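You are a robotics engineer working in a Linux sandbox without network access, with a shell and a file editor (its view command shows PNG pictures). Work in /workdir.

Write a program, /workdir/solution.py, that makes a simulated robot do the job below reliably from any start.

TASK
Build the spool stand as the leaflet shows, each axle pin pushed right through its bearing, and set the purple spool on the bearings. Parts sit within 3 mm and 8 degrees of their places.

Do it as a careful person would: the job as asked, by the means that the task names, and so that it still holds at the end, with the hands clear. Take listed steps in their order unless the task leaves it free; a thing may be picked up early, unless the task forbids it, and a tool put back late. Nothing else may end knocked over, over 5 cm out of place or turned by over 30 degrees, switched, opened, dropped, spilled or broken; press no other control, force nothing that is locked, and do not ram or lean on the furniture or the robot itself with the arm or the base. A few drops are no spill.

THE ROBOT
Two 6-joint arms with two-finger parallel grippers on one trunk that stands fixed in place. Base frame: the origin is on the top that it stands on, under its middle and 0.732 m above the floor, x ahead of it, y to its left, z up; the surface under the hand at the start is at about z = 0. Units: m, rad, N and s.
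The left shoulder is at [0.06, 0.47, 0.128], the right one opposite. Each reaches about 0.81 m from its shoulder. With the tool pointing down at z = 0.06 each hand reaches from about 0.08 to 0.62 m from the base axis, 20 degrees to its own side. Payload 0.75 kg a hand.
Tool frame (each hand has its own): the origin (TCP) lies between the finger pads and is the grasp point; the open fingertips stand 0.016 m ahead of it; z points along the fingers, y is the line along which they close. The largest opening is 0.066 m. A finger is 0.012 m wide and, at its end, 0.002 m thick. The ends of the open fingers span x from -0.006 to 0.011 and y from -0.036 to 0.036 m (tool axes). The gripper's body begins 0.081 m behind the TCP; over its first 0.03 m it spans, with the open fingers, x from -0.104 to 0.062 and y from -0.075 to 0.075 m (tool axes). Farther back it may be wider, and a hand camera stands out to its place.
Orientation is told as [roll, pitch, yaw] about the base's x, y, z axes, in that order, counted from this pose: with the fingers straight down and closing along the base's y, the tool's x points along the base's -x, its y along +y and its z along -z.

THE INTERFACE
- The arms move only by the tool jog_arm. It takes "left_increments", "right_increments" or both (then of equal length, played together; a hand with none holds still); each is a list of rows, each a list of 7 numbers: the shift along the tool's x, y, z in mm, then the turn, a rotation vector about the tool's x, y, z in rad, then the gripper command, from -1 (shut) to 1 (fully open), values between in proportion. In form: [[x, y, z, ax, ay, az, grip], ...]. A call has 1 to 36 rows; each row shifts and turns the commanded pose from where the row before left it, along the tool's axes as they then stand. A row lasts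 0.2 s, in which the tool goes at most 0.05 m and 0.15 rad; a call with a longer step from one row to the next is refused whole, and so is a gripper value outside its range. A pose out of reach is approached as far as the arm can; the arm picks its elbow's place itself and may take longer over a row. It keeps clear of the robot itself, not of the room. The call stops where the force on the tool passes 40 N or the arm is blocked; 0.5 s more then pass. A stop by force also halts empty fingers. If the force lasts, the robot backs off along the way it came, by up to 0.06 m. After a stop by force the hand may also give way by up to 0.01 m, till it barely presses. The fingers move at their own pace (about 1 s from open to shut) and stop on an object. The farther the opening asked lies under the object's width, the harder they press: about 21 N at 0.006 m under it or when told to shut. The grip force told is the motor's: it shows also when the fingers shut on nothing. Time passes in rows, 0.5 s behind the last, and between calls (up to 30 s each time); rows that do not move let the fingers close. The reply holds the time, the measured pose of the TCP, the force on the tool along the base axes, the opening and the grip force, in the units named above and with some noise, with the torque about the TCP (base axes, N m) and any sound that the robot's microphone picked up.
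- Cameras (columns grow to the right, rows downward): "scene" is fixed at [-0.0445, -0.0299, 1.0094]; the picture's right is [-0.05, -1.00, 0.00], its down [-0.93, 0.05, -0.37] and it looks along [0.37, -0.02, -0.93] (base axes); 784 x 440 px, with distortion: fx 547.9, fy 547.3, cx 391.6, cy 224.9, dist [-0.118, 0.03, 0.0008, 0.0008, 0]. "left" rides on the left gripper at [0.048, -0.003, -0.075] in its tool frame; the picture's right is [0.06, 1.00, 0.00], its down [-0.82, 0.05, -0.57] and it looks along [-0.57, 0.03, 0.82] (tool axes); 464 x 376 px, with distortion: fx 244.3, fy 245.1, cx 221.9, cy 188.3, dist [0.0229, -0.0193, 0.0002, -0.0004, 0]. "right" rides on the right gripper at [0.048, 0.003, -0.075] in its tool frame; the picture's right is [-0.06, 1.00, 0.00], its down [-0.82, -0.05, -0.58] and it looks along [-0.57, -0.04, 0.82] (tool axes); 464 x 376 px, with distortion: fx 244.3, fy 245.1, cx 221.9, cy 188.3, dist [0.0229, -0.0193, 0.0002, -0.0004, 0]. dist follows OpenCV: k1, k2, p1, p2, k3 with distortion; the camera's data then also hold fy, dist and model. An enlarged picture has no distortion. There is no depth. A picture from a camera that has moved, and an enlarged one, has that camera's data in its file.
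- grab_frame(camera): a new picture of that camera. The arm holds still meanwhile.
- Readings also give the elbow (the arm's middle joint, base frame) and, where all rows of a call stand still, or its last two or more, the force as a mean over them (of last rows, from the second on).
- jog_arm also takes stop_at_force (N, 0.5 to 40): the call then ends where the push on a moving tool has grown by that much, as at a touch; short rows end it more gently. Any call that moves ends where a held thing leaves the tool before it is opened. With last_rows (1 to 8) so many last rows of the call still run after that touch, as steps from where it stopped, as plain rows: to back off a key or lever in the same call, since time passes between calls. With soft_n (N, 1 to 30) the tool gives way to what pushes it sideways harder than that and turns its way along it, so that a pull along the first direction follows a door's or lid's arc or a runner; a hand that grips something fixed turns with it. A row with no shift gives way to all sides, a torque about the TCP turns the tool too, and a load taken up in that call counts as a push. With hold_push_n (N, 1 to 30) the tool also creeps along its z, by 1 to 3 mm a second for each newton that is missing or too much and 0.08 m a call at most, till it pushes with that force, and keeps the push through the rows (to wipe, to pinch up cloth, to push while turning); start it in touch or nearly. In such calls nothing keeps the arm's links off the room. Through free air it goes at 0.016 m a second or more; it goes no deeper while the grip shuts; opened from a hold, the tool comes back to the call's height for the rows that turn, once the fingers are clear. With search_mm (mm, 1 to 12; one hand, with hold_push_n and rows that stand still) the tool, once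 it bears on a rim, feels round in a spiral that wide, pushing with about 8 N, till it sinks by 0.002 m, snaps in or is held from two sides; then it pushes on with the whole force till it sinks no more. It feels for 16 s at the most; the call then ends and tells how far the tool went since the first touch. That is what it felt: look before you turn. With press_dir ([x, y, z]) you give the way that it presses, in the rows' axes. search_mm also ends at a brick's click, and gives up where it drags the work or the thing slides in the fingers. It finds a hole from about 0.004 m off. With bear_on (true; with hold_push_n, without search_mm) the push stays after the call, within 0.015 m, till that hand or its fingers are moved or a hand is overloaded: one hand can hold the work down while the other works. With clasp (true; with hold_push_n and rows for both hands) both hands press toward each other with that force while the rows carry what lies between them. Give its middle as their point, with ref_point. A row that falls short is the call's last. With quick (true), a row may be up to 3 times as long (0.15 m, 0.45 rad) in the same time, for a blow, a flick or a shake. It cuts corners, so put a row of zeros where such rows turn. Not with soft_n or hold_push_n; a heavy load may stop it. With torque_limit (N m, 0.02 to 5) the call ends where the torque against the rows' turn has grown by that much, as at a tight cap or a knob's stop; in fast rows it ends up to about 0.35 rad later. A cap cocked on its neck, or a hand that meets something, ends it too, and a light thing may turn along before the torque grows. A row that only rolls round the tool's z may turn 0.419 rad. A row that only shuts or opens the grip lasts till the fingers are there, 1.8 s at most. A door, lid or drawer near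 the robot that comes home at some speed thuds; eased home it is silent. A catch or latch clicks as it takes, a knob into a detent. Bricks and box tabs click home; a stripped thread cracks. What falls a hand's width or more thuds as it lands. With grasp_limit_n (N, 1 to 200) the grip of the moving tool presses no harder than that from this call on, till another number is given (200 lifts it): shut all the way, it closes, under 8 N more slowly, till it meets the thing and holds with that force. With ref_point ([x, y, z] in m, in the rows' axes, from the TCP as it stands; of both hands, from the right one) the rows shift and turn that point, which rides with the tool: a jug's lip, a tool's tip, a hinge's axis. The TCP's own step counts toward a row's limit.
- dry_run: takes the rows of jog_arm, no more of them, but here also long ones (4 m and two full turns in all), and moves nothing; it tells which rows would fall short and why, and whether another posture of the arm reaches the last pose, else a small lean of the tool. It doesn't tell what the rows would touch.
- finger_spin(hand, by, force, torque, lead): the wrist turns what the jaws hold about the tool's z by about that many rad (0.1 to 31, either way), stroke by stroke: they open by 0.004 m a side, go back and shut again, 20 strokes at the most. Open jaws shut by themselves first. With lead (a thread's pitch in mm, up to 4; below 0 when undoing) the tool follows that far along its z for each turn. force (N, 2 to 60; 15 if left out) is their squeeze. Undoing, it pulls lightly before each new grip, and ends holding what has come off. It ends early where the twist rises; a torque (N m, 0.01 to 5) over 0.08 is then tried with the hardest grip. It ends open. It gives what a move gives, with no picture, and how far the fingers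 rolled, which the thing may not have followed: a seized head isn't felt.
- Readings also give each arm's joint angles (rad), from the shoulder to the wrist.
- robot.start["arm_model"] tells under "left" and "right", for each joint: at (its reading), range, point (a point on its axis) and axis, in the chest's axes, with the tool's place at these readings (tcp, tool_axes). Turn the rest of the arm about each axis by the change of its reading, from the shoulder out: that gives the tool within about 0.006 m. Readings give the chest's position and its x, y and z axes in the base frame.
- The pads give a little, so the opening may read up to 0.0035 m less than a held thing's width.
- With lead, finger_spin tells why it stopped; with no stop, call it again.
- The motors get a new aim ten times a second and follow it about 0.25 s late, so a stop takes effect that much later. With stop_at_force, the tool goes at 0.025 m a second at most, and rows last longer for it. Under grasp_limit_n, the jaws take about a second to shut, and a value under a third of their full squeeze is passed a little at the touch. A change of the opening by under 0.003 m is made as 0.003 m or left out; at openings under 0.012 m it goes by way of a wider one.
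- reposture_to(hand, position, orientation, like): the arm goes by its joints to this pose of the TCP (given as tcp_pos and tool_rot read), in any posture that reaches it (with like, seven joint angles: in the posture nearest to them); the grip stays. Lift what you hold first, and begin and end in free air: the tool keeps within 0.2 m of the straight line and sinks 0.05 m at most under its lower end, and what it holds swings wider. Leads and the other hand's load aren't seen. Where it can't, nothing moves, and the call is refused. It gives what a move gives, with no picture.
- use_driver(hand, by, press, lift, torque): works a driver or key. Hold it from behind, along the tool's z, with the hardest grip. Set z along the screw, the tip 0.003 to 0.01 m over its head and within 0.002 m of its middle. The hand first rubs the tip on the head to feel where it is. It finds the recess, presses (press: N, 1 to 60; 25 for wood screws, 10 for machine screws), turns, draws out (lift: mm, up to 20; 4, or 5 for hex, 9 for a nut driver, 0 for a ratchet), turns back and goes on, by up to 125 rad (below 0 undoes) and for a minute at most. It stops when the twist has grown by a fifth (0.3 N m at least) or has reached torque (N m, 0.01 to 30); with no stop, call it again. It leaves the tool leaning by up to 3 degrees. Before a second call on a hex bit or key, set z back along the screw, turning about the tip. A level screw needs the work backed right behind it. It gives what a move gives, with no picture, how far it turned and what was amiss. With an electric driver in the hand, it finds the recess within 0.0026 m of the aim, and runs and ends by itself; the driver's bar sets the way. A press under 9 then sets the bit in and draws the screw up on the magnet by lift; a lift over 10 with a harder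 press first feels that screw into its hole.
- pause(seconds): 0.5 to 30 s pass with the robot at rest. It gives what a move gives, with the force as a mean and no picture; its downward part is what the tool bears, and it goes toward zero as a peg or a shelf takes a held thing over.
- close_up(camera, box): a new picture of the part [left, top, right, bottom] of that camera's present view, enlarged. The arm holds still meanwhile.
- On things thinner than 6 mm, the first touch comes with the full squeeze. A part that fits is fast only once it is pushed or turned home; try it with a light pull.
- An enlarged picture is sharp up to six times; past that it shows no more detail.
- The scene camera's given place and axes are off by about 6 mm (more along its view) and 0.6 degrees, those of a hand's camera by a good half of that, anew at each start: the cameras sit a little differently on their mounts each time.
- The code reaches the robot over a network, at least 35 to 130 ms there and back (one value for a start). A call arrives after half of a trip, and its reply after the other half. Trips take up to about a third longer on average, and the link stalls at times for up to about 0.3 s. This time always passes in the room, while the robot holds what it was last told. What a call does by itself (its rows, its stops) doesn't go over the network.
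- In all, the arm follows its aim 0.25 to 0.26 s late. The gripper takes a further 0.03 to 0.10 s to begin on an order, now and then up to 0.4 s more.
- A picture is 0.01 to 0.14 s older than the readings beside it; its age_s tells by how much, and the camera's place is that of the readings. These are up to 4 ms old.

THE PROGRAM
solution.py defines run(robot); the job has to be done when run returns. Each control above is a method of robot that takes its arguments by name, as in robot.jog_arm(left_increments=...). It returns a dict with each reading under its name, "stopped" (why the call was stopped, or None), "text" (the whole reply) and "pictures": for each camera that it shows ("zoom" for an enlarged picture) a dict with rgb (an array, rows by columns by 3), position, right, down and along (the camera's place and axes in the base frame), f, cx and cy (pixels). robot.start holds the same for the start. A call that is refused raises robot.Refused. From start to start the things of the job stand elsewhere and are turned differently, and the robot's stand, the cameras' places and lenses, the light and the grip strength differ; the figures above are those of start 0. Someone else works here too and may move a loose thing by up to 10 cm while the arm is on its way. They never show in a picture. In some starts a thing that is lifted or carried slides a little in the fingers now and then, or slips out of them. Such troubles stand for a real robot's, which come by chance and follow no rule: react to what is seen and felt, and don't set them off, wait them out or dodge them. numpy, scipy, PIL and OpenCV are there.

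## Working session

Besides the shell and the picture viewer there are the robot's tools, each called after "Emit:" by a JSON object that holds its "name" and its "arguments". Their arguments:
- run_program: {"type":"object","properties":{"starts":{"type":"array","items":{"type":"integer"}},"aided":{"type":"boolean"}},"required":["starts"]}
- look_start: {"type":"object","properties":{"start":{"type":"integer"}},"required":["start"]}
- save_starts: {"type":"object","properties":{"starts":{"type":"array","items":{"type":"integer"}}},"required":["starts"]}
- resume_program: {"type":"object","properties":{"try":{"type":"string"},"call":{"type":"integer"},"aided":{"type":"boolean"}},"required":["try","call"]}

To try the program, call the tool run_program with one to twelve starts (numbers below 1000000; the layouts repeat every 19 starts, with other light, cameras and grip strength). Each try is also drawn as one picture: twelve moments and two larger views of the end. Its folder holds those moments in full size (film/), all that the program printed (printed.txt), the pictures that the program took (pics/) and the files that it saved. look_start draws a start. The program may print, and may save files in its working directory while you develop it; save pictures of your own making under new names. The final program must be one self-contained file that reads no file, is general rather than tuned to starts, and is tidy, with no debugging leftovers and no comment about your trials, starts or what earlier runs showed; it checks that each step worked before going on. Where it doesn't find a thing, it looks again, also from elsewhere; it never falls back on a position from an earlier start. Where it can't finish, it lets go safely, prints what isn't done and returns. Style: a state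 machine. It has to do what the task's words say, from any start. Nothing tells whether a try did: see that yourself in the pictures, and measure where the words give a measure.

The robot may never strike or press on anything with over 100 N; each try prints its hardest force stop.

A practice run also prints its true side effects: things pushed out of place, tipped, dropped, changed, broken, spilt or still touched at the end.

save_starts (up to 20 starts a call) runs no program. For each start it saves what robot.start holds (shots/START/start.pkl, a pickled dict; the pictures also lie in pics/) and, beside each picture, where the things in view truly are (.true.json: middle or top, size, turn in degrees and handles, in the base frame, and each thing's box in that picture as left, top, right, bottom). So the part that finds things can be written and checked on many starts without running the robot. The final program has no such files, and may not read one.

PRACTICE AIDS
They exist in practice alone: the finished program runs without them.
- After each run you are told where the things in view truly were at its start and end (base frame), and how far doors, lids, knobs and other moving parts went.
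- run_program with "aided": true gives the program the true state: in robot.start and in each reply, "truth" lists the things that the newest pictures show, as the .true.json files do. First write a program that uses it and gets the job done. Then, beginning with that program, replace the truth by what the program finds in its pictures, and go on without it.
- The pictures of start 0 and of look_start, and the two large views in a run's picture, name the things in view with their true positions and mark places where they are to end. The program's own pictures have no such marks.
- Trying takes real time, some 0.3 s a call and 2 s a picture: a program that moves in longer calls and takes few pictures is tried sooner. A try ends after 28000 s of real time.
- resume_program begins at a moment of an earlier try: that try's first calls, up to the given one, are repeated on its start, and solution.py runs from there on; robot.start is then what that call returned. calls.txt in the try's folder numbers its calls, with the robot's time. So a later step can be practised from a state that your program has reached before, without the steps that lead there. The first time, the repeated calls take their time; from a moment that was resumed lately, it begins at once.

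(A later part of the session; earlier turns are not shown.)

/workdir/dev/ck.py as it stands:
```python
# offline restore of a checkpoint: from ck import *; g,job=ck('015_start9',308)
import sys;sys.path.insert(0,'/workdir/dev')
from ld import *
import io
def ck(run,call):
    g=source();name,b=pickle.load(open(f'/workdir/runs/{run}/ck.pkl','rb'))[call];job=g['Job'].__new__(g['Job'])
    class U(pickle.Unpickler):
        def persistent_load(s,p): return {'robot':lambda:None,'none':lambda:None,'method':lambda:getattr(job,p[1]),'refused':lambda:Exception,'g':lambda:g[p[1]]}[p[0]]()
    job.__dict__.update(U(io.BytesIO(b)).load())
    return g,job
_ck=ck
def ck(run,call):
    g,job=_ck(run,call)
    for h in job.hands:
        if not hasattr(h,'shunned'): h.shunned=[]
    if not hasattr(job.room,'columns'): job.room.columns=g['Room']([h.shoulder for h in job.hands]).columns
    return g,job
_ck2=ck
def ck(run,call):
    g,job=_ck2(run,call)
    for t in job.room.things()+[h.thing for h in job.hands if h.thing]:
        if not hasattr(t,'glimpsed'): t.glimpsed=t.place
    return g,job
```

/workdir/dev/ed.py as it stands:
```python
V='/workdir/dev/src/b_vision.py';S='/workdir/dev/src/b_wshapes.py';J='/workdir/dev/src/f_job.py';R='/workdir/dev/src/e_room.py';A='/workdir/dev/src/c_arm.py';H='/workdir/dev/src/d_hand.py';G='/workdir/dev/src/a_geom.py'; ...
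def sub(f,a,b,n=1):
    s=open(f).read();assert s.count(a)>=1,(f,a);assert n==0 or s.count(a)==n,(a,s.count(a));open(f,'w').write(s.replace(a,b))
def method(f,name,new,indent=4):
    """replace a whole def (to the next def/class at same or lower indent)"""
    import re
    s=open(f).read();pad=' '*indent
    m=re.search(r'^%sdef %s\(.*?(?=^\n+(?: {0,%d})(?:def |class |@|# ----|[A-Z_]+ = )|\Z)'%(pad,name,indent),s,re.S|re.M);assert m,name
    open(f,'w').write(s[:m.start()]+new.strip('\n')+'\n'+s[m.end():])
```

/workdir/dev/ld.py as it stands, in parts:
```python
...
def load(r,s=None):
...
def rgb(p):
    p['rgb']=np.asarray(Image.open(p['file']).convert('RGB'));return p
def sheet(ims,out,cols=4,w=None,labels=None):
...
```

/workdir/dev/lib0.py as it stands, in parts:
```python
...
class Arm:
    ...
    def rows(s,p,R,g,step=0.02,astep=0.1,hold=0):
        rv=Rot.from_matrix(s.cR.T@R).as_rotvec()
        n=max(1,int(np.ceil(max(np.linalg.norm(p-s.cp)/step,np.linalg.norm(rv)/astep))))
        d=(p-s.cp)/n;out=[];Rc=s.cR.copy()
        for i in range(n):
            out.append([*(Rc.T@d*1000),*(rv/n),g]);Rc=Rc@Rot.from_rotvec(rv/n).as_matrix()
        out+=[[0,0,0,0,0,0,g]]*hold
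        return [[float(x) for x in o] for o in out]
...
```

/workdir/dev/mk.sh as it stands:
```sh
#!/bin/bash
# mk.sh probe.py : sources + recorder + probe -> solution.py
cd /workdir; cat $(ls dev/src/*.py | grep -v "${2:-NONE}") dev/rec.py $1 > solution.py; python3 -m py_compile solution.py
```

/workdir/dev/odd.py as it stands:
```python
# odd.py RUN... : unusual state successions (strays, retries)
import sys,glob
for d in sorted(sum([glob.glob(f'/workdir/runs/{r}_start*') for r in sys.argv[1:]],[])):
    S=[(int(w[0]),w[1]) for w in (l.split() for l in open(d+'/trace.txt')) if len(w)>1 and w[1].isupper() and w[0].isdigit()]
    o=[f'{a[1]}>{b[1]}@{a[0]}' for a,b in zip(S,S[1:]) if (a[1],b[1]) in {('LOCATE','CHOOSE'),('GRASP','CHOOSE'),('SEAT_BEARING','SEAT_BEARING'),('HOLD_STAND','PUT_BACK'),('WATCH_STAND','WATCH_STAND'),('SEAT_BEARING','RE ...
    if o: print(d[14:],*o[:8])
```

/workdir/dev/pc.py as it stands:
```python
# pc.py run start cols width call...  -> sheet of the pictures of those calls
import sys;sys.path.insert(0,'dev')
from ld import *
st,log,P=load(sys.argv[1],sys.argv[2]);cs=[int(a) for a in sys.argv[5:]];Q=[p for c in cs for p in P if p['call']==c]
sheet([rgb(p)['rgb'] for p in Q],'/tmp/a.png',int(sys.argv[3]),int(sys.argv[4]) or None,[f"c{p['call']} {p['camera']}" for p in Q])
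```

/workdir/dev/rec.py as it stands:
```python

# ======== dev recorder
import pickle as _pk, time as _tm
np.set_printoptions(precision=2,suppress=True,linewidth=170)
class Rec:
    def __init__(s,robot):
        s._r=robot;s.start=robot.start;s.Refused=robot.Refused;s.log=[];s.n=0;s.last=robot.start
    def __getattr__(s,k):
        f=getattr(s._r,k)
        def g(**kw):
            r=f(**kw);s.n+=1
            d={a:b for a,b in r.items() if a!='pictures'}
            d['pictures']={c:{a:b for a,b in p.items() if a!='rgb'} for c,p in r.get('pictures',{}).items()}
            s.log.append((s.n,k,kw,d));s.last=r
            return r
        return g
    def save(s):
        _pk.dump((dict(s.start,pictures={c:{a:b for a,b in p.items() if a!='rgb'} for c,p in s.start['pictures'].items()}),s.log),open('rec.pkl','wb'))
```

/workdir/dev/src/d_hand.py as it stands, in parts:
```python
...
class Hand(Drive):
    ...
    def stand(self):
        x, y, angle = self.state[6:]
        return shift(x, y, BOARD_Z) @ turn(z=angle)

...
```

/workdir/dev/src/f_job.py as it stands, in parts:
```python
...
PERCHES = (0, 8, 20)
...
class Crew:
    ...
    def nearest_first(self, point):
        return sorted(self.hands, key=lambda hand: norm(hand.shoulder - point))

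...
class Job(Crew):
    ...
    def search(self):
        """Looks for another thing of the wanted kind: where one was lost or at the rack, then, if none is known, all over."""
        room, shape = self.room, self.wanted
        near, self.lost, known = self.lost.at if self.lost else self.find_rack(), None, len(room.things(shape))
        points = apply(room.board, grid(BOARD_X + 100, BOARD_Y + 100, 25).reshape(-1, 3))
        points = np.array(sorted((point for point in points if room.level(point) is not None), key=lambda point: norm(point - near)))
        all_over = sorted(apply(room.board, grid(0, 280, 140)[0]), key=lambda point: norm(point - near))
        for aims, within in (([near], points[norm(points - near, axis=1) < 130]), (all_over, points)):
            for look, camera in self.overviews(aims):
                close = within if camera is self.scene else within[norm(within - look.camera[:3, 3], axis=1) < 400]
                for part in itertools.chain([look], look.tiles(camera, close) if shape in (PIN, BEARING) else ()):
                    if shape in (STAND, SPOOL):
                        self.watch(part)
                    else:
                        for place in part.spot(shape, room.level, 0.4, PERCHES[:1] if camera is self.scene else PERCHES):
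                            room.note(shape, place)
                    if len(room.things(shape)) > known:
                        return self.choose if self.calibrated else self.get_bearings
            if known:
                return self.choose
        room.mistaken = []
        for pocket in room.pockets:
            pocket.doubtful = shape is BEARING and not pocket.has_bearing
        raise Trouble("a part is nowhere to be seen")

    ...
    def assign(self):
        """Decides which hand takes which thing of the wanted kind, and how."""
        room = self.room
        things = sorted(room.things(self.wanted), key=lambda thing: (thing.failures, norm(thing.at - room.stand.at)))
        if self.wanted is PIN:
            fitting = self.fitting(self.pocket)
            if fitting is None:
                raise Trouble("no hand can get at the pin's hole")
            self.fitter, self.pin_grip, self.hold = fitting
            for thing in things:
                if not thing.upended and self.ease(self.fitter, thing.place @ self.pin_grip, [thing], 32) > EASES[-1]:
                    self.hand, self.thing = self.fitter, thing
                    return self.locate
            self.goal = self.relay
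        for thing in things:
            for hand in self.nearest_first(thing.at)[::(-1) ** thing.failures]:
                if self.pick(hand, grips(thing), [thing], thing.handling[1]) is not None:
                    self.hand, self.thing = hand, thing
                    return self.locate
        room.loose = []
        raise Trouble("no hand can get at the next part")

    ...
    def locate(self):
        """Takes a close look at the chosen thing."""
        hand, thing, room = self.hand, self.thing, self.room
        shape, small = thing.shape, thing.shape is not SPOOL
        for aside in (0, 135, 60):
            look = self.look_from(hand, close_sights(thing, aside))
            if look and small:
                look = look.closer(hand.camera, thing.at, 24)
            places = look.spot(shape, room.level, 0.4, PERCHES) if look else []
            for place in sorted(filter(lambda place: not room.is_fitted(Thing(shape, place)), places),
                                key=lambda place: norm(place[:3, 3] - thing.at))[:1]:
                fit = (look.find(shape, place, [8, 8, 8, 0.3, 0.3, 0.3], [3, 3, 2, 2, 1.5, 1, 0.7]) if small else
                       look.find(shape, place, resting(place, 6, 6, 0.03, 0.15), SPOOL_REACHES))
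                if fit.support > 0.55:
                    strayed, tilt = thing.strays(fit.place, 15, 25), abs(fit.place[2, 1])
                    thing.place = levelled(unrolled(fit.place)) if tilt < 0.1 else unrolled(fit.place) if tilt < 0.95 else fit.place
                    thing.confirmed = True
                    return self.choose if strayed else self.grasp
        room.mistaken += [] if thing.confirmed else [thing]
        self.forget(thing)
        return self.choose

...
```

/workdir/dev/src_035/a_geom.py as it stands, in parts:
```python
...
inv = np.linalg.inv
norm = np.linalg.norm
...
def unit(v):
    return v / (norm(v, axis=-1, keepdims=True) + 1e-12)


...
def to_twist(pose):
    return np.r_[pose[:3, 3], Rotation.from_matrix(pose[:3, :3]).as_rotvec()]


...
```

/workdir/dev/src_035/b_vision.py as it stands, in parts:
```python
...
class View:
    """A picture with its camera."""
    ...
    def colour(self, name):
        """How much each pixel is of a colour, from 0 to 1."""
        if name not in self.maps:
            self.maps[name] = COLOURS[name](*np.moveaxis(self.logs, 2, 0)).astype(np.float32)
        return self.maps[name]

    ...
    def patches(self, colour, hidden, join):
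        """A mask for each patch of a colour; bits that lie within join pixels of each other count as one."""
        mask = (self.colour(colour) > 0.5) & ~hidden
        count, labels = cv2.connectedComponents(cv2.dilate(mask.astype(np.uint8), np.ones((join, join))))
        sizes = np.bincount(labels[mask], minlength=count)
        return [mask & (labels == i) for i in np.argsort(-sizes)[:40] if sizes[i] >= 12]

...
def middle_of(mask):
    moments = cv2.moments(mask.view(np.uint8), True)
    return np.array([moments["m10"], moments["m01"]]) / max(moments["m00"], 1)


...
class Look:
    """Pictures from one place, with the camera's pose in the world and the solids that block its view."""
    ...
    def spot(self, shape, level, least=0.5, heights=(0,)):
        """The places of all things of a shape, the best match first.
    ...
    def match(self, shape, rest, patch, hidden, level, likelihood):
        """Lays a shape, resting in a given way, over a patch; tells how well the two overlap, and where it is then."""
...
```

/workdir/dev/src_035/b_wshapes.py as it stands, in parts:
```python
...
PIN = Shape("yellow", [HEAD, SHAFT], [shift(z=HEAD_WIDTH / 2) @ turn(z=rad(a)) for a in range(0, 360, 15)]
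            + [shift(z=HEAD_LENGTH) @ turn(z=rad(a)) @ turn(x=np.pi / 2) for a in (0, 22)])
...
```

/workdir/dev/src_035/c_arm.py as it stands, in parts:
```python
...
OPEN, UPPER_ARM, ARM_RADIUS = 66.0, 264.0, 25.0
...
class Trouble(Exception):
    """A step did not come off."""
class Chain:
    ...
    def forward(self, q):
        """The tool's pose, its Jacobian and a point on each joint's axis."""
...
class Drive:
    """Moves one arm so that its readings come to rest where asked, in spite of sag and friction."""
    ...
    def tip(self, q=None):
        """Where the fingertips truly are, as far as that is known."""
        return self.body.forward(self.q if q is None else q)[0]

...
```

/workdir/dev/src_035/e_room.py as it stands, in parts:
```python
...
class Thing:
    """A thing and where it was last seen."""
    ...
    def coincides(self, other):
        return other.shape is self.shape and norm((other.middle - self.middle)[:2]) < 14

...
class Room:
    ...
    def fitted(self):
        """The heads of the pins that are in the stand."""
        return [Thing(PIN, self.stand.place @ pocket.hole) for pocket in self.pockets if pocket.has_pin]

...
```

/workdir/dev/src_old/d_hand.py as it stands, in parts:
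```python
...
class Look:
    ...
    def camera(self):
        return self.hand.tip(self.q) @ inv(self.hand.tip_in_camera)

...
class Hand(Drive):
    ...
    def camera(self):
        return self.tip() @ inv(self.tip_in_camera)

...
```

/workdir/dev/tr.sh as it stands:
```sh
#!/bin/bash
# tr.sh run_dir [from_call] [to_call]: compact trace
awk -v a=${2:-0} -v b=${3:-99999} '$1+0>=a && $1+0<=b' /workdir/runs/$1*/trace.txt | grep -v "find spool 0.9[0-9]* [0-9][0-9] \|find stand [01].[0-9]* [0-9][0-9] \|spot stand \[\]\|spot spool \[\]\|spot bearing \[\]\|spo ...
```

View /tmp/a.png

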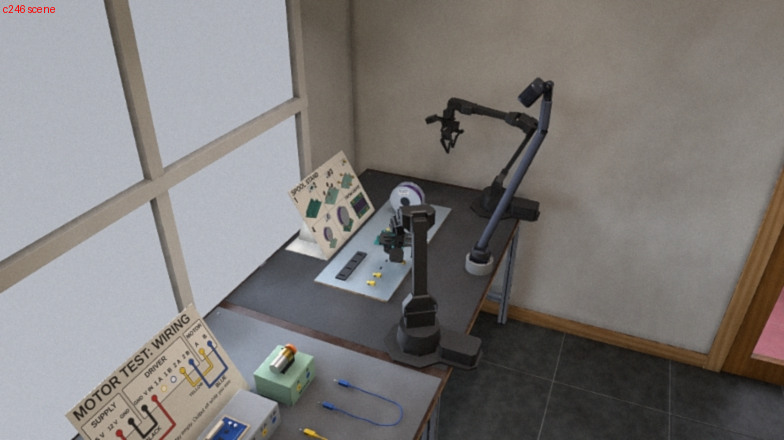

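Emit:
{"name": "run_program", "arguments": {"starts": [51,52,53,54,55,56,57,58,59,60,61,62]}}

```text
start 51: the program ran to its end; ended at 738 s after 445 calls; force stops 0; side effects: none; picture: runs/036_start51/film.png
truly, at the start (base frame, m): ball bearing middle [0.433, 0.265, 0.02], turned 0.0 degrees; axle pin middle [0.321, 0.265, 0.017], turned -90.0 degrees; ball bearing middle [0.433, 0.217, 0.02], turned 0.0 degrees; axle pin middle [0.321, 0.213, 0.017], turned -90.0 degrees; ball bearing middle [0.433, 0.169, 0.02], turned 0.0 degrees; axle pin middle [0.321, 0.161, 0.017], turned -90.0 degrees; ball bearing middle [0.434, 0.121, 0.02], turned 0.0 degrees; axle pin middle [0.321, 0.109, 0.017], turned -90.0 degrees; small filament spool middle [0.408, -0.193, 0.079], turned -153.0 degrees; stand base middle [0.365, -0.025, 0.022], turned -90.0 degrees; stand kit board middle [0.375, -0.025, 0.009], turned -90.0 degrees; spool stand leaflet middle [0.647, 0.028, 0.133], turned -91.0 degrees
truly, at the end (base frame, m): ball bearing middle [0.332, -0.001, 0.026], turned -1.0 degrees; axle pin middle [0.333, 0.006, 0.026], turned 179.0 degrees; ball bearing middle [0.405, -0.003, 0.026], turned -1.0 degrees; axle pin middle [0.405, 0.004, 0.026], turned 179.0 degrees; axle pin middle [0.331, -0.055, 0.026], turned -1.0 degrees; axle pin middle [0.404, -0.056, 0.026], turned -1.0 degrees; small filament spool middle [0.368, -0.026, 0.098], turned 89.0 degrees
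The stand is built and the spool is on it.
calls 445

start 52: the program ran to its end; ended at 577 s after 397 calls; force stops 0; side effects: none; picture: runs/036_start52/film.png
truly, at the start (base frame, m): ball bearing middle [0.384, 0.315, 0.02], turned 0.0 degrees; axle pin middle [0.271, 0.315, 0.017], turned -90.0 degrees; ball bearing middle [0.384, 0.267, 0.02], turned 0.0 degrees; axle pin middle [0.271, 0.263, 0.017], turned -90.0 degrees; ball bearing middle [0.384, 0.219, 0.02], turned 0.0 degrees; axle pin middle [0.271, 0.211, 0.017], turned -90.0 degrees; ball bearing middle [0.384, 0.171, 0.02], turned 0.0 degrees; axle pin middle [0.271, 0.159, 0.017], turned -90.0 degrees; small filament spool middle [0.315, -0.224, 0.079], turned -14.0 degrees; stand base middle [0.315, 0.025, 0.022], turned -90.0 degrees; stand kit board middle [0.325, 0.025, 0.009], turned -90.0 degrees; spool stand leaflet middle [0.592, -0.011, 0.133], turned -89.0 degrees
truly, at the end (base frame, m): ball bearing middle [0.28, 0.047, 0.026], turned 0.0 degrees; axle pin middle [0.271, 0.315, 0.017], turned -90.0 degrees; ball bearing middle [0.353, 0.046, 0.026], turned -180.0 degrees; axle pin middle [0.353, 0.053, 0.026], turned 179.0 degrees; ball bearing middle [0.28, 0.0, 0.026], turned -1.0 degrees; axle pin middle [0.28, -0.007, 0.026], turned 0.0 degrees; ball bearing middle [0.353, -0.001, 0.026], turned 0.0 degrees; axle pin middle [0.353, -0.007, 0.026], turned -1.0 degrees; small filament spool middle [0.315, -0.224, 0.079], turned -14.0 degrees
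Trouble in assign: no hand can get at the next part
Trouble in assign: no hand can get at the next part
Trouble in assign: no hand can get at the next part
Trouble in assign: no hand can get at the next part
Trouble in assign: no hand can get at the next part
Trouble in assign: no hand can get at the next part
Trouble in assign: no hand can get at the next part
Not done: 1 pin(s), 1 spool not in place.
calls 397

start 53: the program ran to its end; ended at 745 s after 457 calls; force stops 0; side effects: none; picture: runs/036_start53/film.png
truly, at the start (base frame, m): ball bearing middle [0.334, 0.265, 0.02], turned 0.0 degrees; axle pin middle [0.221, 0.265, 0.017], turned -90.0 degrees; ball bearing middle [0.334, 0.217, 0.02], turned 0.0 degrees; axle pin middle [0.221, 0.213, 0.017], turned -90.0 degrees; ball bearing middle [0.334, 0.169, 0.02], turned 0.0 degrees; axle pin middle [0.221, 0.161, 0.017], turned -90.0 degrees; ball bearing middle [0.334, 0.121, 0.02], turned 0.0 degrees; axle pin middle [0.221, 0.109, 0.017], turned -90.0 degrees; small filament spool middle [0.265, -0.232, 0.079], turned -21.0 degrees; stand base middle [0.265, -0.025, 0.022], turned -90.0 degrees; spool stand leaflet middle [0.54, -0.043, 0.133], turned -91.0 degrees; stand kit board middle [0.275, -0.025, 0.009], turned -90.0 degrees
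truly, at the end (base frame, m): axle pin middle [0.231, 0.007, 0.026], turned -180.0 degrees; ball bearing middle [0.231, -0.046, 0.026], turned 1.0 degrees; axle pin middle [0.304, 0.008, 0.026], turned -180.0 degrees; ball bearing middle [0.304, 0.001, 0.026], turned 0.0 degrees; axle pin middle [0.232, -0.053, 0.026], turned 0.0 degrees; ball bearing middle [0.231, 0.001, 0.026], turned 0.0 degrees; axle pin middle [0.304, -0.053, 0.026], turned 0.0 degrees; small filament spool middle [0.268, -0.023, 0.098], turned -90.0 degrees
The stand is built and the spool is on it.
calls 457

start 54: the program ran to its end; ended at 663 s after 406 calls; force stops 0; side effects: none; picture: runs/036_start54/film.png
truly, at the start (base frame, m): ball bearing middle [0.434, 0.315, 0.02], turned 0.0 degrees; axle pin middle [0.321, 0.315, 0.017], turned -90.0 degrees; ball bearing middle [0.434, 0.267, 0.02], turned 0.0 degrees; axle pin middle [0.321, 0.263, 0.017], turned -90.0 degrees; ball bearing middle [0.434, 0.219, 0.02], turned 0.0 degrees; axle pin middle [0.321, 0.211, 0.017], turned -90.0 degrees; ball bearing middle [0.434, 0.171, 0.02], turned 0.0 degrees; axle pin middle [0.321, 0.159, 0.017], turned -90.0 degrees; small filament spool middle [0.378, -0.242, 0.079], turned -161.0 degrees; stand base middle [0.365, 0.025, 0.022], turned -90.0 degrees; stand kit board middle [0.375, 0.025, 0.009], turned -90.0 degrees; spool stand leaflet middle [0.635, 0.041, 0.133], turned -90.0 degrees
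truly, at the end (base frame, m): ball bearing middle [0.332, 0.048, 0.026], turned 1.0 degrees; axle pin middle [0.332, 0.055, 0.026], turned -180.0 degrees; ball bearing middle [0.405, 0.049, 0.026], turned 1.0 degrees; axle pin middle [0.405, 0.055, 0.026], turned -180.0 degrees; small filament spool middle [0.369, 0.023, 0.098], turned 90.0 degrees
The stand is built and the spool is on it.
calls 406

start 55: the program ran to its end; ended at 732 s after 425 calls; force stops 0; side effects: none; picture: runs/036_start55/film.png
truly, at the start (base frame, m): ball bearing middle [0.284, 0.315, 0.02], turned 0.0 degrees; axle pin middle [0.171, 0.315, 0.017], turned -90.0 degrees; ball bearing middle [0.284, 0.267, 0.02], turned 0.0 degrees; axle pin middle [0.171, 0.263, 0.017], turned -90.0 degrees; ball bearing middle [0.284, 0.219, 0.02], turned 0.0 degrees; axle pin middle [0.171, 0.211, 0.017], turned -90.0 degrees; ball bearing middle [0.284, 0.171, 0.02], turned 0.0 degrees; axle pin middle [0.171, 0.159, 0.017], turned -90.0 degrees; small filament spool middle [0.27, -0.14, 0.079], turned -14.0 degrees
truly, at the end (base frame, m): ball bearing middle [0.181, 0.047, 0.026], turned 0.0 degrees; axle pin middle [0.181, 0.054, 0.026], turned 180.0 degrees; ball bearing middle [0.254, 0.047, 0.026], turned 0.0 degrees; axle pin middle [0.253, 0.054, 0.026], turned 180.0 degrees; ball bearing middle [0.181, 0.001, 0.026], turned 2.0 degrees; axle pin middle [0.181, -0.006, 0.026], turned 0.0 degrees; axle pin middle [0.254, -0.007, 0.026], turned 0.0 degrees; small filament spool middle [0.217, 0.022, 0.098], turned -90.0 degrees
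The stand is built and the spool is on it.
calls 425

start 56: the program ran to its end; ended at 680 s after 433 calls; force stops 0; side effects: none; picture: runs/036_start56/film.png
truly, at the start (base frame, m): ball bearing middle [0.284, 0.315, 0.02], turned 0.0 degrees; axle pin middle [0.171, 0.315, 0.017], turned -90.0 degrees; ball bearing middle [0.284, 0.267, 0.02], turned 0.0 degrees; axle pin middle [0.171, 0.263, 0.017], turned -90.0 degrees; ball bearing middle [0.284, 0.219, 0.02], turned 0.0 degrees; axle pin middle [0.171, 0.211, 0.017], turned -90.0 degrees; ball bearing middle [0.284, 0.171, 0.02], turned 0.0 degrees; axle pin middle [0.171, 0.159, 0.017], turned -90.0 degrees; small filament spool middle [0.32, -0.239, 0.079], turned -83.0 degrees
truly, at the end (base frame, m): ball bearing middle [0.18, 0.047, 0.026], turned 1.0 degrees; axle pin middle [0.18, 0.054, 0.026], turned -179.0 degrees; ball bearing middle [0.253, 0.049, 0.026], turned 1.0 degrees; axle pin middle [0.252, 0.056, 0.026], turned -179.0 degrees; ball bearing middle [0.181, 0.001, 0.026], turned 2.0 degrees; axle pin middle [0.181, -0.006, 0.026], turned 1.0 degrees; small filament spool middle [0.217, 0.025, 0.098], turned -89.0 degrees
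The stand is built and the spool is on it.
calls 433

start 57: the program ran to its end; ended at 698 s after 420 calls; force stops 0; side effects: none; picture: runs/036_start57/film.png
truly, at the start (base frame, m): ball bearing middle [0.383, 0.315, 0.02], turned 0.0 degrees; axle pin middle [0.271, 0.315, 0.017], turned -90.0 degrees; ball bearing middle [0.383, 0.267, 0.02], turned 0.0 degrees; axle pin middle [0.271, 0.263, 0.017], turned -90.0 degrees; ball bearing middle [0.383, 0.219, 0.02], turned 0.0 degrees; axle pin middle [0.271, 0.211, 0.017], turned -90.0 degrees; ball bearing middle [0.383, 0.171, 0.02], turned 0.0 degrees; axle pin middle [0.271, 0.159, 0.017], turned -90.0 degrees; small filament spool middle [0.372, -0.214, 0.079], turned 7.0 degrees; stand base middle [0.315, 0.025, 0.022], turned -90.0 degrees; stand kit board middle [0.325, 0.025, 0.009], turned -90.0 degrees; spool stand leaflet middle [0.591, -0.045, 0.133], turned -90.0 degrees
truly, at the end (base frame, m): ball bearing middle [0.356, 0.002, 0.026], turned 1.0 degrees; axle pin middle [0.282, 0.054, 0.026], turned -179.0 degrees; axle pin middle [0.355, 0.055, 0.026], turned -179.0 degrees; ball bearing middle [0.282, 0.048, 0.026], turned 0.0 degrees; axle pin middle [0.283, -0.006, 0.026], turned 1.0 degrees; ball bearing middle [0.355, 0.048, 0.026], turned 1.0 degrees; axle pin middle [0.356, -0.005, 0.026], turned 1.0 degrees; small filament spool middle [0.319, 0.025, 0.098], turned -89.0 degrees
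The stand is built and the spool is on it.
calls 420

start 58: the program ran to its end; ended at 656 s after 424 calls; force stops 0; side effects: none; picture: runs/036_start58/film.png
truly, at the start (base frame, m): ball bearing middle [0.284, 0.315, 0.02], turned 0.0 degrees; axle pin middle [0.171, 0.315, 0.017], turned -90.0 degrees; ball bearing middle [0.284, 0.267, 0.02], turned 0.0 degrees; axle pin middle [0.171, 0.263, 0.017], turned -90.0 degrees; ball bearing middle [0.284, 0.219, 0.02], turned 0.0 degrees; axle pin middle [0.171, 0.211, 0.017], turned -90.0 degrees; ball bearing middle [0.284, 0.171, 0.02], turned 0.0 degrees; axle pin middle [0.171, 0.159, 0.017], turned -90.0 degrees; small filament spool middle [0.272, -0.284, 0.079], turned -26.0 degrees
truly, at the end (base frame, m): ball bearing middle [0.252, 0.05, 0.026], turned 1.0 degrees; axle pin middle [0.179, 0.056, 0.026], turned -179.0 degrees; ball bearing middle [0.181, 0.003, 0.026], turned 2.0 degrees; axle pin middle [0.252, 0.057, 0.026], turned -179.0 degrees; axle pin middle [0.181, -0.004, 0.026], turned 1.0 degrees; ball bearing middle [0.179, 0.049, 0.026], turned 1.0 degrees; axle pin middle [0.253, -0.003, 0.026], turned 2.0 degrees; small filament spool middle [0.217, 0.025, 0.098], turned -89.0 degrees
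The stand is built and the spool is on it.
calls 424

start 59: the program ran to its end; ended at 648 s after 389 calls; force stops 0; side effects: none; picture: runs/036_start59/film.png
truly, at the start (base frame, m): ball bearing middle [0.333, 0.265, 0.02], turned 0.0 degrees; axle pin middle [0.221, 0.265, 0.017], turned -90.0 degrees; ball bearing middle [0.333, 0.217, 0.02], turned 0.0 degrees; axle pin middle [0.221, 0.213, 0.017], turned -90.0 degrees; ball bearing middle [0.333, 0.169, 0.02], turned 0.0 degrees; axle pin middle [0.221, 0.161, 0.017], turned -90.0 degrees; ball bearing middle [0.334, 0.121, 0.02], turned 0.0 degrees; axle pin middle [0.221, 0.109, 0.017], turned -90.0 degrees; small filament spool middle [0.286, -0.176, 0.079], turned 127.0 degrees; stand base middle [0.265, -0.025, 0.022], turned -90.0 degrees; stand kit board middle [0.275, -0.025, 0.009], turned -90.0 degrees; spool stand leaflet middle [0.539, -0.011, 0.133], turned -90.0 degrees
truly, at the end (base frame, m): ball bearing middle [0.232, 0.0, 0.026], turned -2.0 degrees; axle pin middle [0.232, 0.007, 0.026], turned -180.0 degrees; ball bearing middle [0.305, 0.001, 0.026], turned 0.0 degrees; axle pin middle [0.305, 0.007, 0.026], turned -180.0 degrees; ball bearing middle [0.233, -0.047, 0.026], turned 0.0 degrees; axle pin middle [0.233, -0.054, 0.026], turned 0.0 degrees; ball bearing middle [0.306, -0.046, 0.026], turned -179.0 degrees; axle pin middle [0.305, -0.053, 0.026], turned 0.0 degrees; small filament spool middle [0.269, -0.022, 0.098], turned 91.0 degrees
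The stand is built and the spool is on it.
calls 389

start 60: the program ran to its end; ended at 645 s after 415 calls; force stops 0; side effects: none; picture: runs/036_start60/film.png
truly, at the start (base frame, m): ball bearing middle [0.284, 0.315, 0.02], turned 0.0 degrees; axle pin middle [0.171, 0.315, 0.017], turned -90.0 degrees; ball bearing middle [0.284, 0.267, 0.02], turned 0.0 degrees; axle pin middle [0.171, 0.263, 0.017], turned -90.0 degrees; ball bearing middle [0.284, 0.219, 0.02], turned 0.0 degrees; axle pin middle [0.171, 0.211, 0.017], turned -90.0 degrees; ball bearing middle [0.284, 0.171, 0.02], turned 0.0 degrees; axle pin middle [0.171, 0.159, 0.017], turned -90.0 degrees; small filament spool middle [0.227, -0.233, 0.079], turned 8.0 degrees; spool stand leaflet middle [0.489, 0.025, 0.133], turned -90.0 degrees
truly, at the end (base frame, m): ball bearing middle [0.179, 0.002, 0.026], turned 179.0 degrees; axle pin middle [0.178, 0.055, 0.026], turned -180.0 degrees; axle pin middle [0.251, 0.055, 0.026], turned 180.0 degrees; ball bearing middle [0.178, 0.049, 0.026], turned -180.0 degrees; axle pin middle [0.179, -0.005, 0.026], turned 0.0 degrees; ball bearing middle [0.251, 0.049, 0.026], turned 179.0 degrees; axle pin middle [0.251, -0.005, 0.026], turned 1.0 degrees; small filament spool middle [0.215, 0.024, 0.098], turned 90.0 degrees
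The stand is built and the spool is on it.
calls 415

start 61: the program ran to its end; ended at 701 s after 442 calls; force stops 0; side effects: none; picture: runs/036_start61/film.png
truly, at the start (base frame, m): ball bearing middle [0.284, 0.265, 0.02], turned 0.0 degrees; axle pin middle [0.171, 0.265, 0.017], turned -90.0 degrees; ball bearing middle [0.284, 0.217, 0.02], turned 0.0 degrees; axle pin middle [0.171, 0.213, 0.017], turned -90.0 degrees; ball bearing middle [0.284, 0.169, 0.02], turned 0.0 degrees; axle pin middle [0.171, 0.161, 0.017], turned -90.0 degrees; ball bearing middle [0.284, 0.121, 0.02], turned 0.0 degrees; axle pin middle [0.171, 0.109, 0.017], turned -90.0 degrees; small filament spool middle [0.226, -0.191, 0.079], turned -97.0 degrees; spool stand leaflet middle [0.495, 0.014, 0.133], turned -89.0 degrees; stand base middle [0.215, -0.025, 0.022], turned -90.0 degrees; stand kit board middle [0.225, -0.025, 0.009], turned -90.0 degrees
truly, at the end (base frame, m): ball bearing middle [0.18, -0.001, 0.026], turned 0.0 degrees; axle pin middle [0.18, 0.006, 0.026], turned 180.0 degrees; ball bearing middle [0.253, -0.001, 0.026], turned 179.0 degrees; axle pin middle [0.253, 0.005, 0.026], turned 180.0 degrees; ball bearing middle [0.18, -0.048, 0.026], turned 180.0 degrees; axle pin middle [0.18, -0.055, 0.026], turned 0.0 degrees; axle pin middle [0.253, -0.055, 0.026], turned 0.0 degrees; small filament spool middle [0.217, -0.026, 0.098], turned -90.0 degrees
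Trouble in grasp: the left hand stopped: stopped in row 5 (left hand): the held thing left the tool; the commanded pose is now the measured one
The stand is built and the spool is on it.
calls 442

start 62: the program ran to its end; ended at 677 s after 401 calls; force stops 0; side effects: none; picture: runs/036_start62/film.png
truly, at the start (base frame, m): ball bearing middle [0.384, 0.265, 0.02], turned 0.0 degrees; axle pin middle [0.271, 0.265, 0.017], turned -90.0 degrees; ball bearing middle [0.384, 0.217, 0.02], turned 0.0 degrees; axle pin middle [0.271, 0.213, 0.017], turned -90.0 degrees; ball bearing middle [0.384, 0.169, 0.02], turned 0.0 degrees; axle pin middle [0.271, 0.161, 0.017], turned -90.0 degrees; ball bearing middle [0.384, 0.121, 0.02], turned 0.0 degrees; axle pin middle [0.271, 0.109, 0.017], turned -90.0 degrees; small filament spool middle [0.348, -0.339, 0.079], turned 66.0 degrees; stand base middle [0.315, -0.025, 0.022], turned -90.0 degrees; stand kit board middle [0.325, -0.025, 0.009], turned -90.0 degrees; spool stand leaflet middle [0.595, 0.07, 0.133], turned -89.0 degrees
truly, at the end (base frame, m): ball bearing middle [0.28, 0.0, 0.026], turned 2.0 degrees; axle pin middle [0.28, 0.008, 0.026], turned -179.0 degrees; ball bearing middle [0.353, 0.002, 0.026], turned 1.0 degrees; axle pin middle [0.353, 0.009, 0.026], turned -179.0 degrees; ball bearing middle [0.28, -0.046, 0.026], turned 179.0 degrees; axle pin middle [0.281, -0.053, 0.026], turned 1.0 degrees; axle pin middle [0.353, -0.052, 0.026], turned 1.0 degrees; small filament spool middle [0.317, -0.023, 0.098], turned 91.0 degrees
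The stand is built and the spool is on it.
calls 401
```

```bash
cd /workdir; dev/tr.sh 036_start52 345 400 | cut -c1-200; python dev/odd.py 036
```

```text
345 rack [387.88 234.94 9 ]
346 spot pin [(371, 44, 17, -135)]
347 !! Trouble('no hand can get at the next part')
347 RECOVER left t 
348 grip 66 -> 66.1
348 SURVEY left t 531.1
354 SEARCH left t 
355 rack [387.88 234.94 9 ]
356 spot pin [(371, 44, 17, -135)]
357 !! Trouble('no hand can get at the next part')
357 RECOVER left t 
358 grip 66 -> 66.1
358 SURVEY left t 540.6
364 SEARCH left t 
365 rack [387.88 234.94 9 ]
366 spot pin [(371, 44, 17, -135)]
367 !! Trouble('no hand can get at the next part')
367 RECOVER left t 
368 grip 66 -> 66.1
368 SURVEY left t 550.2
374 SEARCH left t 
375 rack [387.88 234.94 9 ]
376 spot pin [(371, 44, 17, -135)]
377 !! Trouble('no hand can get at the next part')
377 RECOVER left t 
378 grip 66 -> 66.1
378 SURVEY left t 559.9
384 SEARCH left t 
385 rack [387.88 234.94 9 ]
386 spot pin [(371, 44, 17, -135)]
387 !! Trouble('no hand can get at the next part')
387 RECOVER left t 
388 grip 66 -> 66.1
388 SURVEY left t 569.4
394 SEARCH left t 
395 rack [387.88 234.94 9 ]
396 spot pin [(371, 44, 17, -135)]
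397 !! Trouble('no hand can get at the next part')
397 FINISH left t 
036_start51 LOCATE>CHOOSE@174 LOCATE>CHOOSE@353
036_start52 ASSIGN>RECOVER@337 ASSIGN>RECOVER@347 ASSIGN>RECOVER@357 ASSIGN>RECOVER@367 ASSIGN>RECOVER@377 ASSIGN>RECOVER@387
036_start54 LOCATE>CHOOSE@361
036_start56 LOCATE>CHOOSE@146
036_start58 LOCATE>CHOOSE@208 LOCATE>CHOOSE@326
036_start60 LOCATE>CHOOSE@320
036_start61 GRASP>RECOVER@91
036_start62 LOCATE>CHOOSE@133
```

```bash
cd /workdir; export OMP_NUM_THREADS=1; dev/tr.sh 036_start52 322 337 | cut -c1-200; python dev/pc.py 36 52 1 784 356
```

```text
323 grip 26 -> 26.1
325 bear [-0.8 -2.7 -0.4] [0.98, 0.61, -0.39] [333.2 -16.2 16 ]
327 CHECK_PIN left t 500.7
331 find stand 0.99 429 at [314.6 20 8.8 -0 -1 -0.8] moved [0.5 -0.1 -0.2 -0 -1 0.1]
332 find head 1.0 215 at [351.1 50.9 27.3 5.8 -0.5 179 ] moved [-0.4 0.2 0.1 -0.3 -4.6 -0 ]
332 find head 1.0 215 at [351.1 50.9 27.3 5.9 -0.6 179 ] moved [-0.4 0.2 0.2 -0.3 10.4 0 ]
332 find head 1.0 215 at [351.1 50.9 27.4 5.7 -0.5 179 ] moved [-0.5 0.2 0 -0.3 -19.5 -0 ]
333 SEARCH left t 
335 rack [387.88 234.94 9 ]
336 spot pin [(371, 44, 17, -135)]
337 !! Trouble('no hand can get at the next part')
337 RECOVER left t 
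```

View /tmp/a.png

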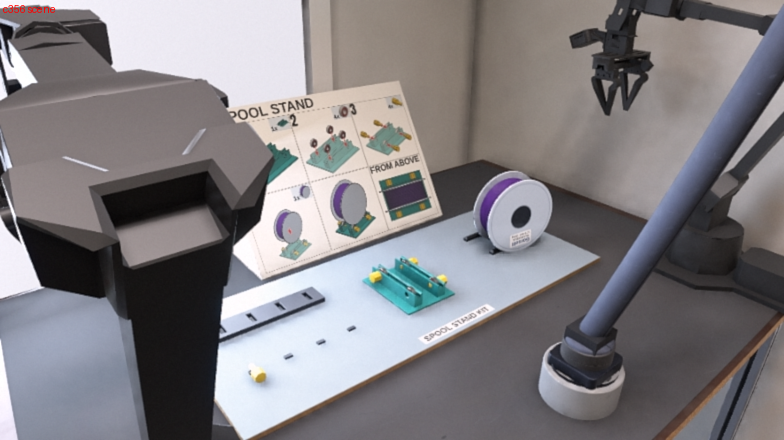

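```bash
cd /workdir; export OMP_NUM_THREADS=1; cat > /tmp/t.py <<'E'
import sys;sys.path.insert(0,'/workdir/dev')
from ck import *
g,job=ck('036_start52',354)
globals().update(g)
st,log,P=load(36,52)
p=rgb([p for p in P if p['call']==356][0]);v=View(p)
look=Look(v,inv(job.scene_error)@v.pose)
print('cam',to_twist(look.camera)[:3],'board',to_twist(job.room.board),job.scene_error[:3,3])
hid=np.zeros((v.height,v.width),bool)
for patch in v.patches('yellow',hid,5):
    m=[look.match(PIN,r,patch,hid,job.room.level,1) for r in PIN.rests]
    b=max(m,key=lambda m:m[0]);print(middle_of(patch),patch.sum(),b[0],None if b[1] is None else b[1][:3,3])
c=v.colour('yellow')[355:392,240:280];im=v.rgb[355:392,240:280]
sheet([im,(np.dstack([c]*3)*255).astype(np.uint8)],'/tmp/a.png',2,400)
print(im[14:24:3,12:24:3])
E
python /tmp/t.py; grep -n "spot pin" runs/036_start52/trace.txt | head -12
```

```text
cam [-273.32  509.64  498.5 ] board [323.88  22.94   9.     0.     0.     0.  ] [6.12 5.06 0.  ]
[375.15 276.44] 93 0.6923076923076923 [370.81  44.34  16.57]
[259.97 376.83] 75 0.3218884120171674 [261.31 312.    16.57]
[395.83 101.37] 41 0.0 None
[442.66 278.07] 41 0.3178294573643411 [296.65 -41.77  16.58]
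[388.54 182.08] 37 0.0 None
[398.57 213.77] 35 0.0 None
[412.15 175.41] 34 0.0 None
[421.97 205.91] 34 0.0 None
[413.45 260.1 ] 31 0.2719298245614035 [373.61 -41.83  16.57]
[363.88 134.2 ] 25 0.0 None
[395.68 147.8 ] 25 0.0 None
[407.48 136.09] 23 0.0 None
[356.22 228.35] 23 0.0 None
[367.91 216.57] 23 0.0 None
[376.86 122.67] 21 0.0 None
[670.76 436.06] 17 0.0 None
[[[255 251 243]
  [255 252 241]
  [255 251 230]
  [249 243 197]]

 [[255 251 231]
  [255 249 231]
  [255 251 225]
  [250 232 166]]

 [[250 239 192]
  [255 250 215]
  [192 165  87]
  [183 151  55]]

 [[208 208 189]
  [217 195 122]
  [175 143  51]
  [173 141  50]]]
115:137    spot pin []
116:138    spot pin [(268, 156, 17, -90), (267, 208, 17, -90), (265, 261, 17, -90)]
122:143    spot pin [(268, 155, 17, -90)]
137:158    spot pin [(221, -43, 17, 0)]
174:209    spot pin [(268, 206, 17, -90)]
189:225    spot pin [(222, -42, 17, 0)]
230:278    spot pin [(269, 259, 17, -90)]
276:336    spot pin [(371, 44, 17, -135)]
292:346    spot pin [(371, 44, 17, -135)]
308:356    spot pin [(371, 44, 17, -135)]
324:366    spot pin [(371, 44, 17, -135)]
340:376    spot pin [(371, 44, 17, -135)]
```

View /tmp/a.png

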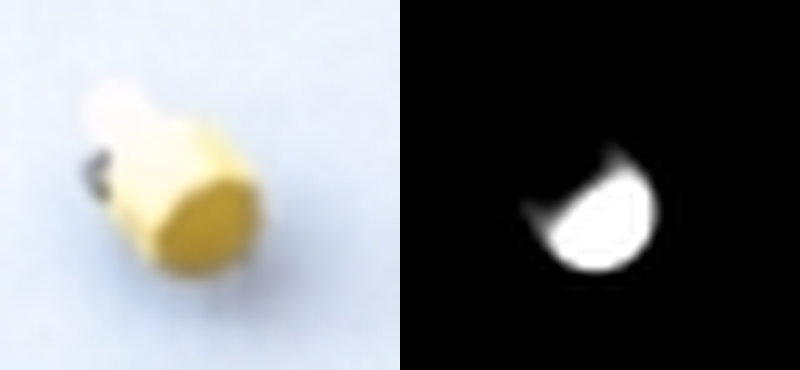

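```bash
cd /workdir; export OMP_NUM_THREADS=1; cat > /tmp/e.py <<'E'
import sys;sys.path.insert(0,'/workdir/dev')
from ed import *
method(R,'is_fitted','''
    def is_fitted(self, thing, eye):
        """Whether a pin, as an eye sees it, is in line with one that is in the stand."""
        way = unit(thing.middle - eye)
        return thing.shape is PIN and any(norm(np.cross(pin.middle - eye, way)) < 14 for pin in self.fitted())
''')
method(R,'note','''
    def note(self, thing, eye):
        """Keeps a pin or bearing that an eye saw, unless it is known already or has proved a mistake before."""
        if not self.is_fitted(thing, eye) and not any(thing.coincides(other) for other in self.loose + self.mistaken):
            self.loose.append(thing)
''')
sub(J,'''part.spot(shape, room.level, 0.4, PERCHES[:1] if camera is self.scene else PERCHES):
                            room.note(shape, place)''','''part.spot(shape, room.level, 0.3, PERCHES[:1] if camera is self.scene else PERCHES):
                            room.note(Thing(shape, place), look.camera[:3, 3])''')
sub(J,'''not room.is_fitted(Thing(shape, place)), places)''','''not room.is_fitted(Thing(shape, place), look.camera[:3, 3]), places)''')
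sub(J,'''                    return self.locate
        room.loose = []
''','''                    return self.locate
        for thing in things:
            if not thing.confirmed:
                self.hand, self.thing = self.nearest_first(thing.at)[0], thing
                return self.locate
        room.loose = []
''')
E
python /tmp/e.py; grep -H "left the tool\|fingers closed\|not in the fingers" runs/0{2[3-9],3*}_*/printed.txt | cut -c1-110
```

```text
runs/024_start1/printed.txt:Trouble in grasp: the left hand stopped: stopped in row 5 (left hand): the held th
runs/025_start12/printed.txt:Trouble in grasp: the left hand stopped: stopped in row 5 (left hand): the held t
runs/029_start118/printed.txt:Trouble in grasp: the left hand stopped: stopped in row 5 (left hand): the held 
runs/029_start23/printed.txt:Trouble in set_spool: the right hand stopped: stopped in row 5 (right hand): the 
runs/030_start35/printed.txt:Trouble in grasp: the left hand stopped: stopped in row 5 (left hand): the held t
runs/035_start207/printed.txt:Trouble in grasp: the left hand stopped: stopped in row 5 (left hand): the held 
runs/035_start220/printed.txt:Trouble in grasp: the left hand stopped: stopped in row 5 (left hand): the held 
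runs/036_start61/printed.txt:Trouble in grasp: the left hand stopped: stopped in row 5 (left hand): the held t
```

```bash
cd /workdir; cat runs/029_start23/printed.txt | cut -c1-200; n=$(grep -n "left the tool" runs/029_start23/trace.txt | head -1 | cut -d: -f1); sed -n "$((n-14)),$((n+25))p" runs/029_start23/trace.txt | cut -c1-150; for r in 024_start1 025_start12 029_start118 030_start35 035_start207 035_start220 036_start61; do grep -B3 "left the tool" runs/$r/trace.txt | grep grip; done
```

```text
Trouble in set_spool: the right hand stopped: stopped in row 5 (right hand): the held thing left the tool; the commanded pose is now the measured one
The stand is built and the spool is on it.
calls 405
353 CHOOSE left t 
354    spot stand []
354    find spool 1.0 37 at [ 248.  -254.3   79.     0.    -0.     0.5] moved [ 0.6 -0.2  0.   0.  -0.   0.5]
354 ASSIGN left t 
354 LOCATE right t 
357    find spool 0.99 181 at [ 251.1 -256.4   77.6   -1.1   -0.1    0.9] moved [-0.2 -0.9 -1.4 -1.1 -0.1  0.9]
357 GRASP right t 
359    settle True [-0.7 -0.9  1.2 -0.2 -0.   0.1] q [ 0.81 -0.19  2.11  0.04  1.23  0.86]
360    grip 0 -> 49.7
361    go [ 0.5 -0.4  1.9  0.1 -0.3 -0. ] w 49.7 [-1.1 -0.6 -4. ]
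361 WATCH_STAND right t 594.2
362    find spool 0.99 213 at [ 250.3 -256.6  100.9   -0.6    0.3    0.7] moved [ 0.3 -0.4  1.9 -0.4  0.  -0.1]
364    find stand 0.95 339 at [219.9 -26.4   9.4   0.4  -0.2  -1.1] moved [ 1.2 -0.   0.4  0.4 -0.2  0.2]
364 SET_SPOOL right t 
365   !! Trouble('the right hand stopped: stopped in row 5 (right hand): the held thing left the tool; the commanded pose is now the measured one')
365 RECOVER right t 601.9
366    grip 0 -> 0.0
367    grip 14 -> 14.0
370 SURVEY right t 611.9
373    find stand 0.71 53 at [219.  -25.4   9.    0.1  -0.1  -0.9] moved [-0.1  1.1 -0.   0.1 -0.1 -0.9]
373    find spool 0.92 34 at [ 252.8 -269.3   79.     0.2   -0.   -11.6] moved [ 4.2 -3.   0.   0.2 -0.  -1.6]
373 CHOOSE right t 
374    find stand 0.73 55 at [218.9 -25.4   9.    0.1  -0.1  -0.8] moved [ 0.1  1.3 -0.   0.1 -0.1 -0.8]
374    spot spool []
374 ASSIGN right t 
374 LOCATE right t 
376    find spool 0.88 163 at [ 254.4 -265.8   79.6    3.5   -0.6  -10. ] moved [-0.   3.4  0.6  3.6 -0.3 -0. ]
376 GRASP right t 
378    settle True [-0.1 -0.4 -0.4  0.1 -0.1 -0. ] q [ 0.78 -0.21  2.12  0.03  1.25  1.02]
379    grip 0 -> 50.4
380    go [ 0.5  0.7  0.5  0.4 -0.3 -0. ] w 50.4 [-0.3  0.1 -4.7]
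380 WATCH_STAND right t 628.8
381    find spool 0.98 215 at [ 254.9 -264.8  102.     2.8    0.1  -10.2] moved [ 0.7  2.1  1.   3.2  0.  -0.2]
383    find stand 0.96 356 at [219.1 -26.1   9.9   0.4  -0.   -1.2] moved [-0.7  1.1  0.9  0.4 -0.  -0. ]
383 SET_SPOOL right t 
387    find spool 0.91 579 at [215.5 -30.3 125.5  -1.9  -0.   -0.9] moved [-2.  -3.8 -5.6 -2.2 -0.   0.1]
387    find stand 0.99 852 at [219.8 -26.4   9.5   0.4  -0.1  -1. ] moved [ 0.5  0.6  0.5  0.4 -0.1  0.1]
387   spool offset [-3.94 -6.09 26.52]
390    settle True [-0.3 -0.5  1.4  0.5  0.3  0.1] q [1.2  0.41 1.18 0.02 1.59 1.28]
393    find spool 0.86 622 at [220.1 -27.2 110.4  -0.5  -0.3  -1.1] moved [ 0.2 -0.2  0.3  0.  -0.  -0.1]
40    grip 0 -> 6.8
36    grip 0 -> 6.8
73    grip 0 -> 6.8
55    grip 0 -> 6.7
59    grip 0 -> 6.7
107    grip 0 -> 6.7
94    grip 0 -> 6.7
```

```bash
cd /workdir; cat > dev/inj.py <<'E'

# ======== dev: one deliberate drop per try
_CASES=[('PIN','grasp'),('PIN','relay'),('PIN','hold_stand'),('PIN','hold_stand'),('PIN','insert_pin'),('BEARING','seat_bearing')]
_INJ={}
_play0=Drive.play
def _play(self,rows,**m):
    import inspect,zlib
    if not _INJ:
        rng=np.random.default_rng(zlib.crc32(np.asarray(self.robot.start['pictures']['scene']['rgb']).tobytes()))
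        _INJ.update(case=_CASES[rng.integers(len(_CASES))],part=rng.uniform(.25,1),skip=rng.integers(2),done=False,seen=[])
    shape,state=_INJ['case'];thing=getattr(self,'thing',None)
    if not _INJ['done'] and thing and thing.shape is globals()[shape] and len(rows)>3 and state in [f.function for f in inspect.stack(0)]:
        if thing not in _INJ['seen']: _INJ['seen'].append(thing)
        if len(_INJ['seen'])>_INJ['skip']:
            _INJ['done']=True;n=max(1,int(len(rows)*_INJ['part']))
            _play0(self,rows[:n]);w=float((self.width+9)/OPEN*2-1)
            _play0(self,[[0]*6+[w]]);_play0(self,[[0]*6+[-1.]])
            print('INJECTED',shape,state,'call',self.robot.n,(self.tip()@self.held)[:3,3].round())
            self.command,self.synced=self.chain.forward(self.q)[0],False
            raise Trouble('injected: the held thing left the tool')
    return _play0(self,rows,**m)
Drive.play=_play
E
cat dev/dbg.py dev/inj.py > /tmp/p.py; dev/mk.sh /tmp/p.py
```

```text
(no output)
```

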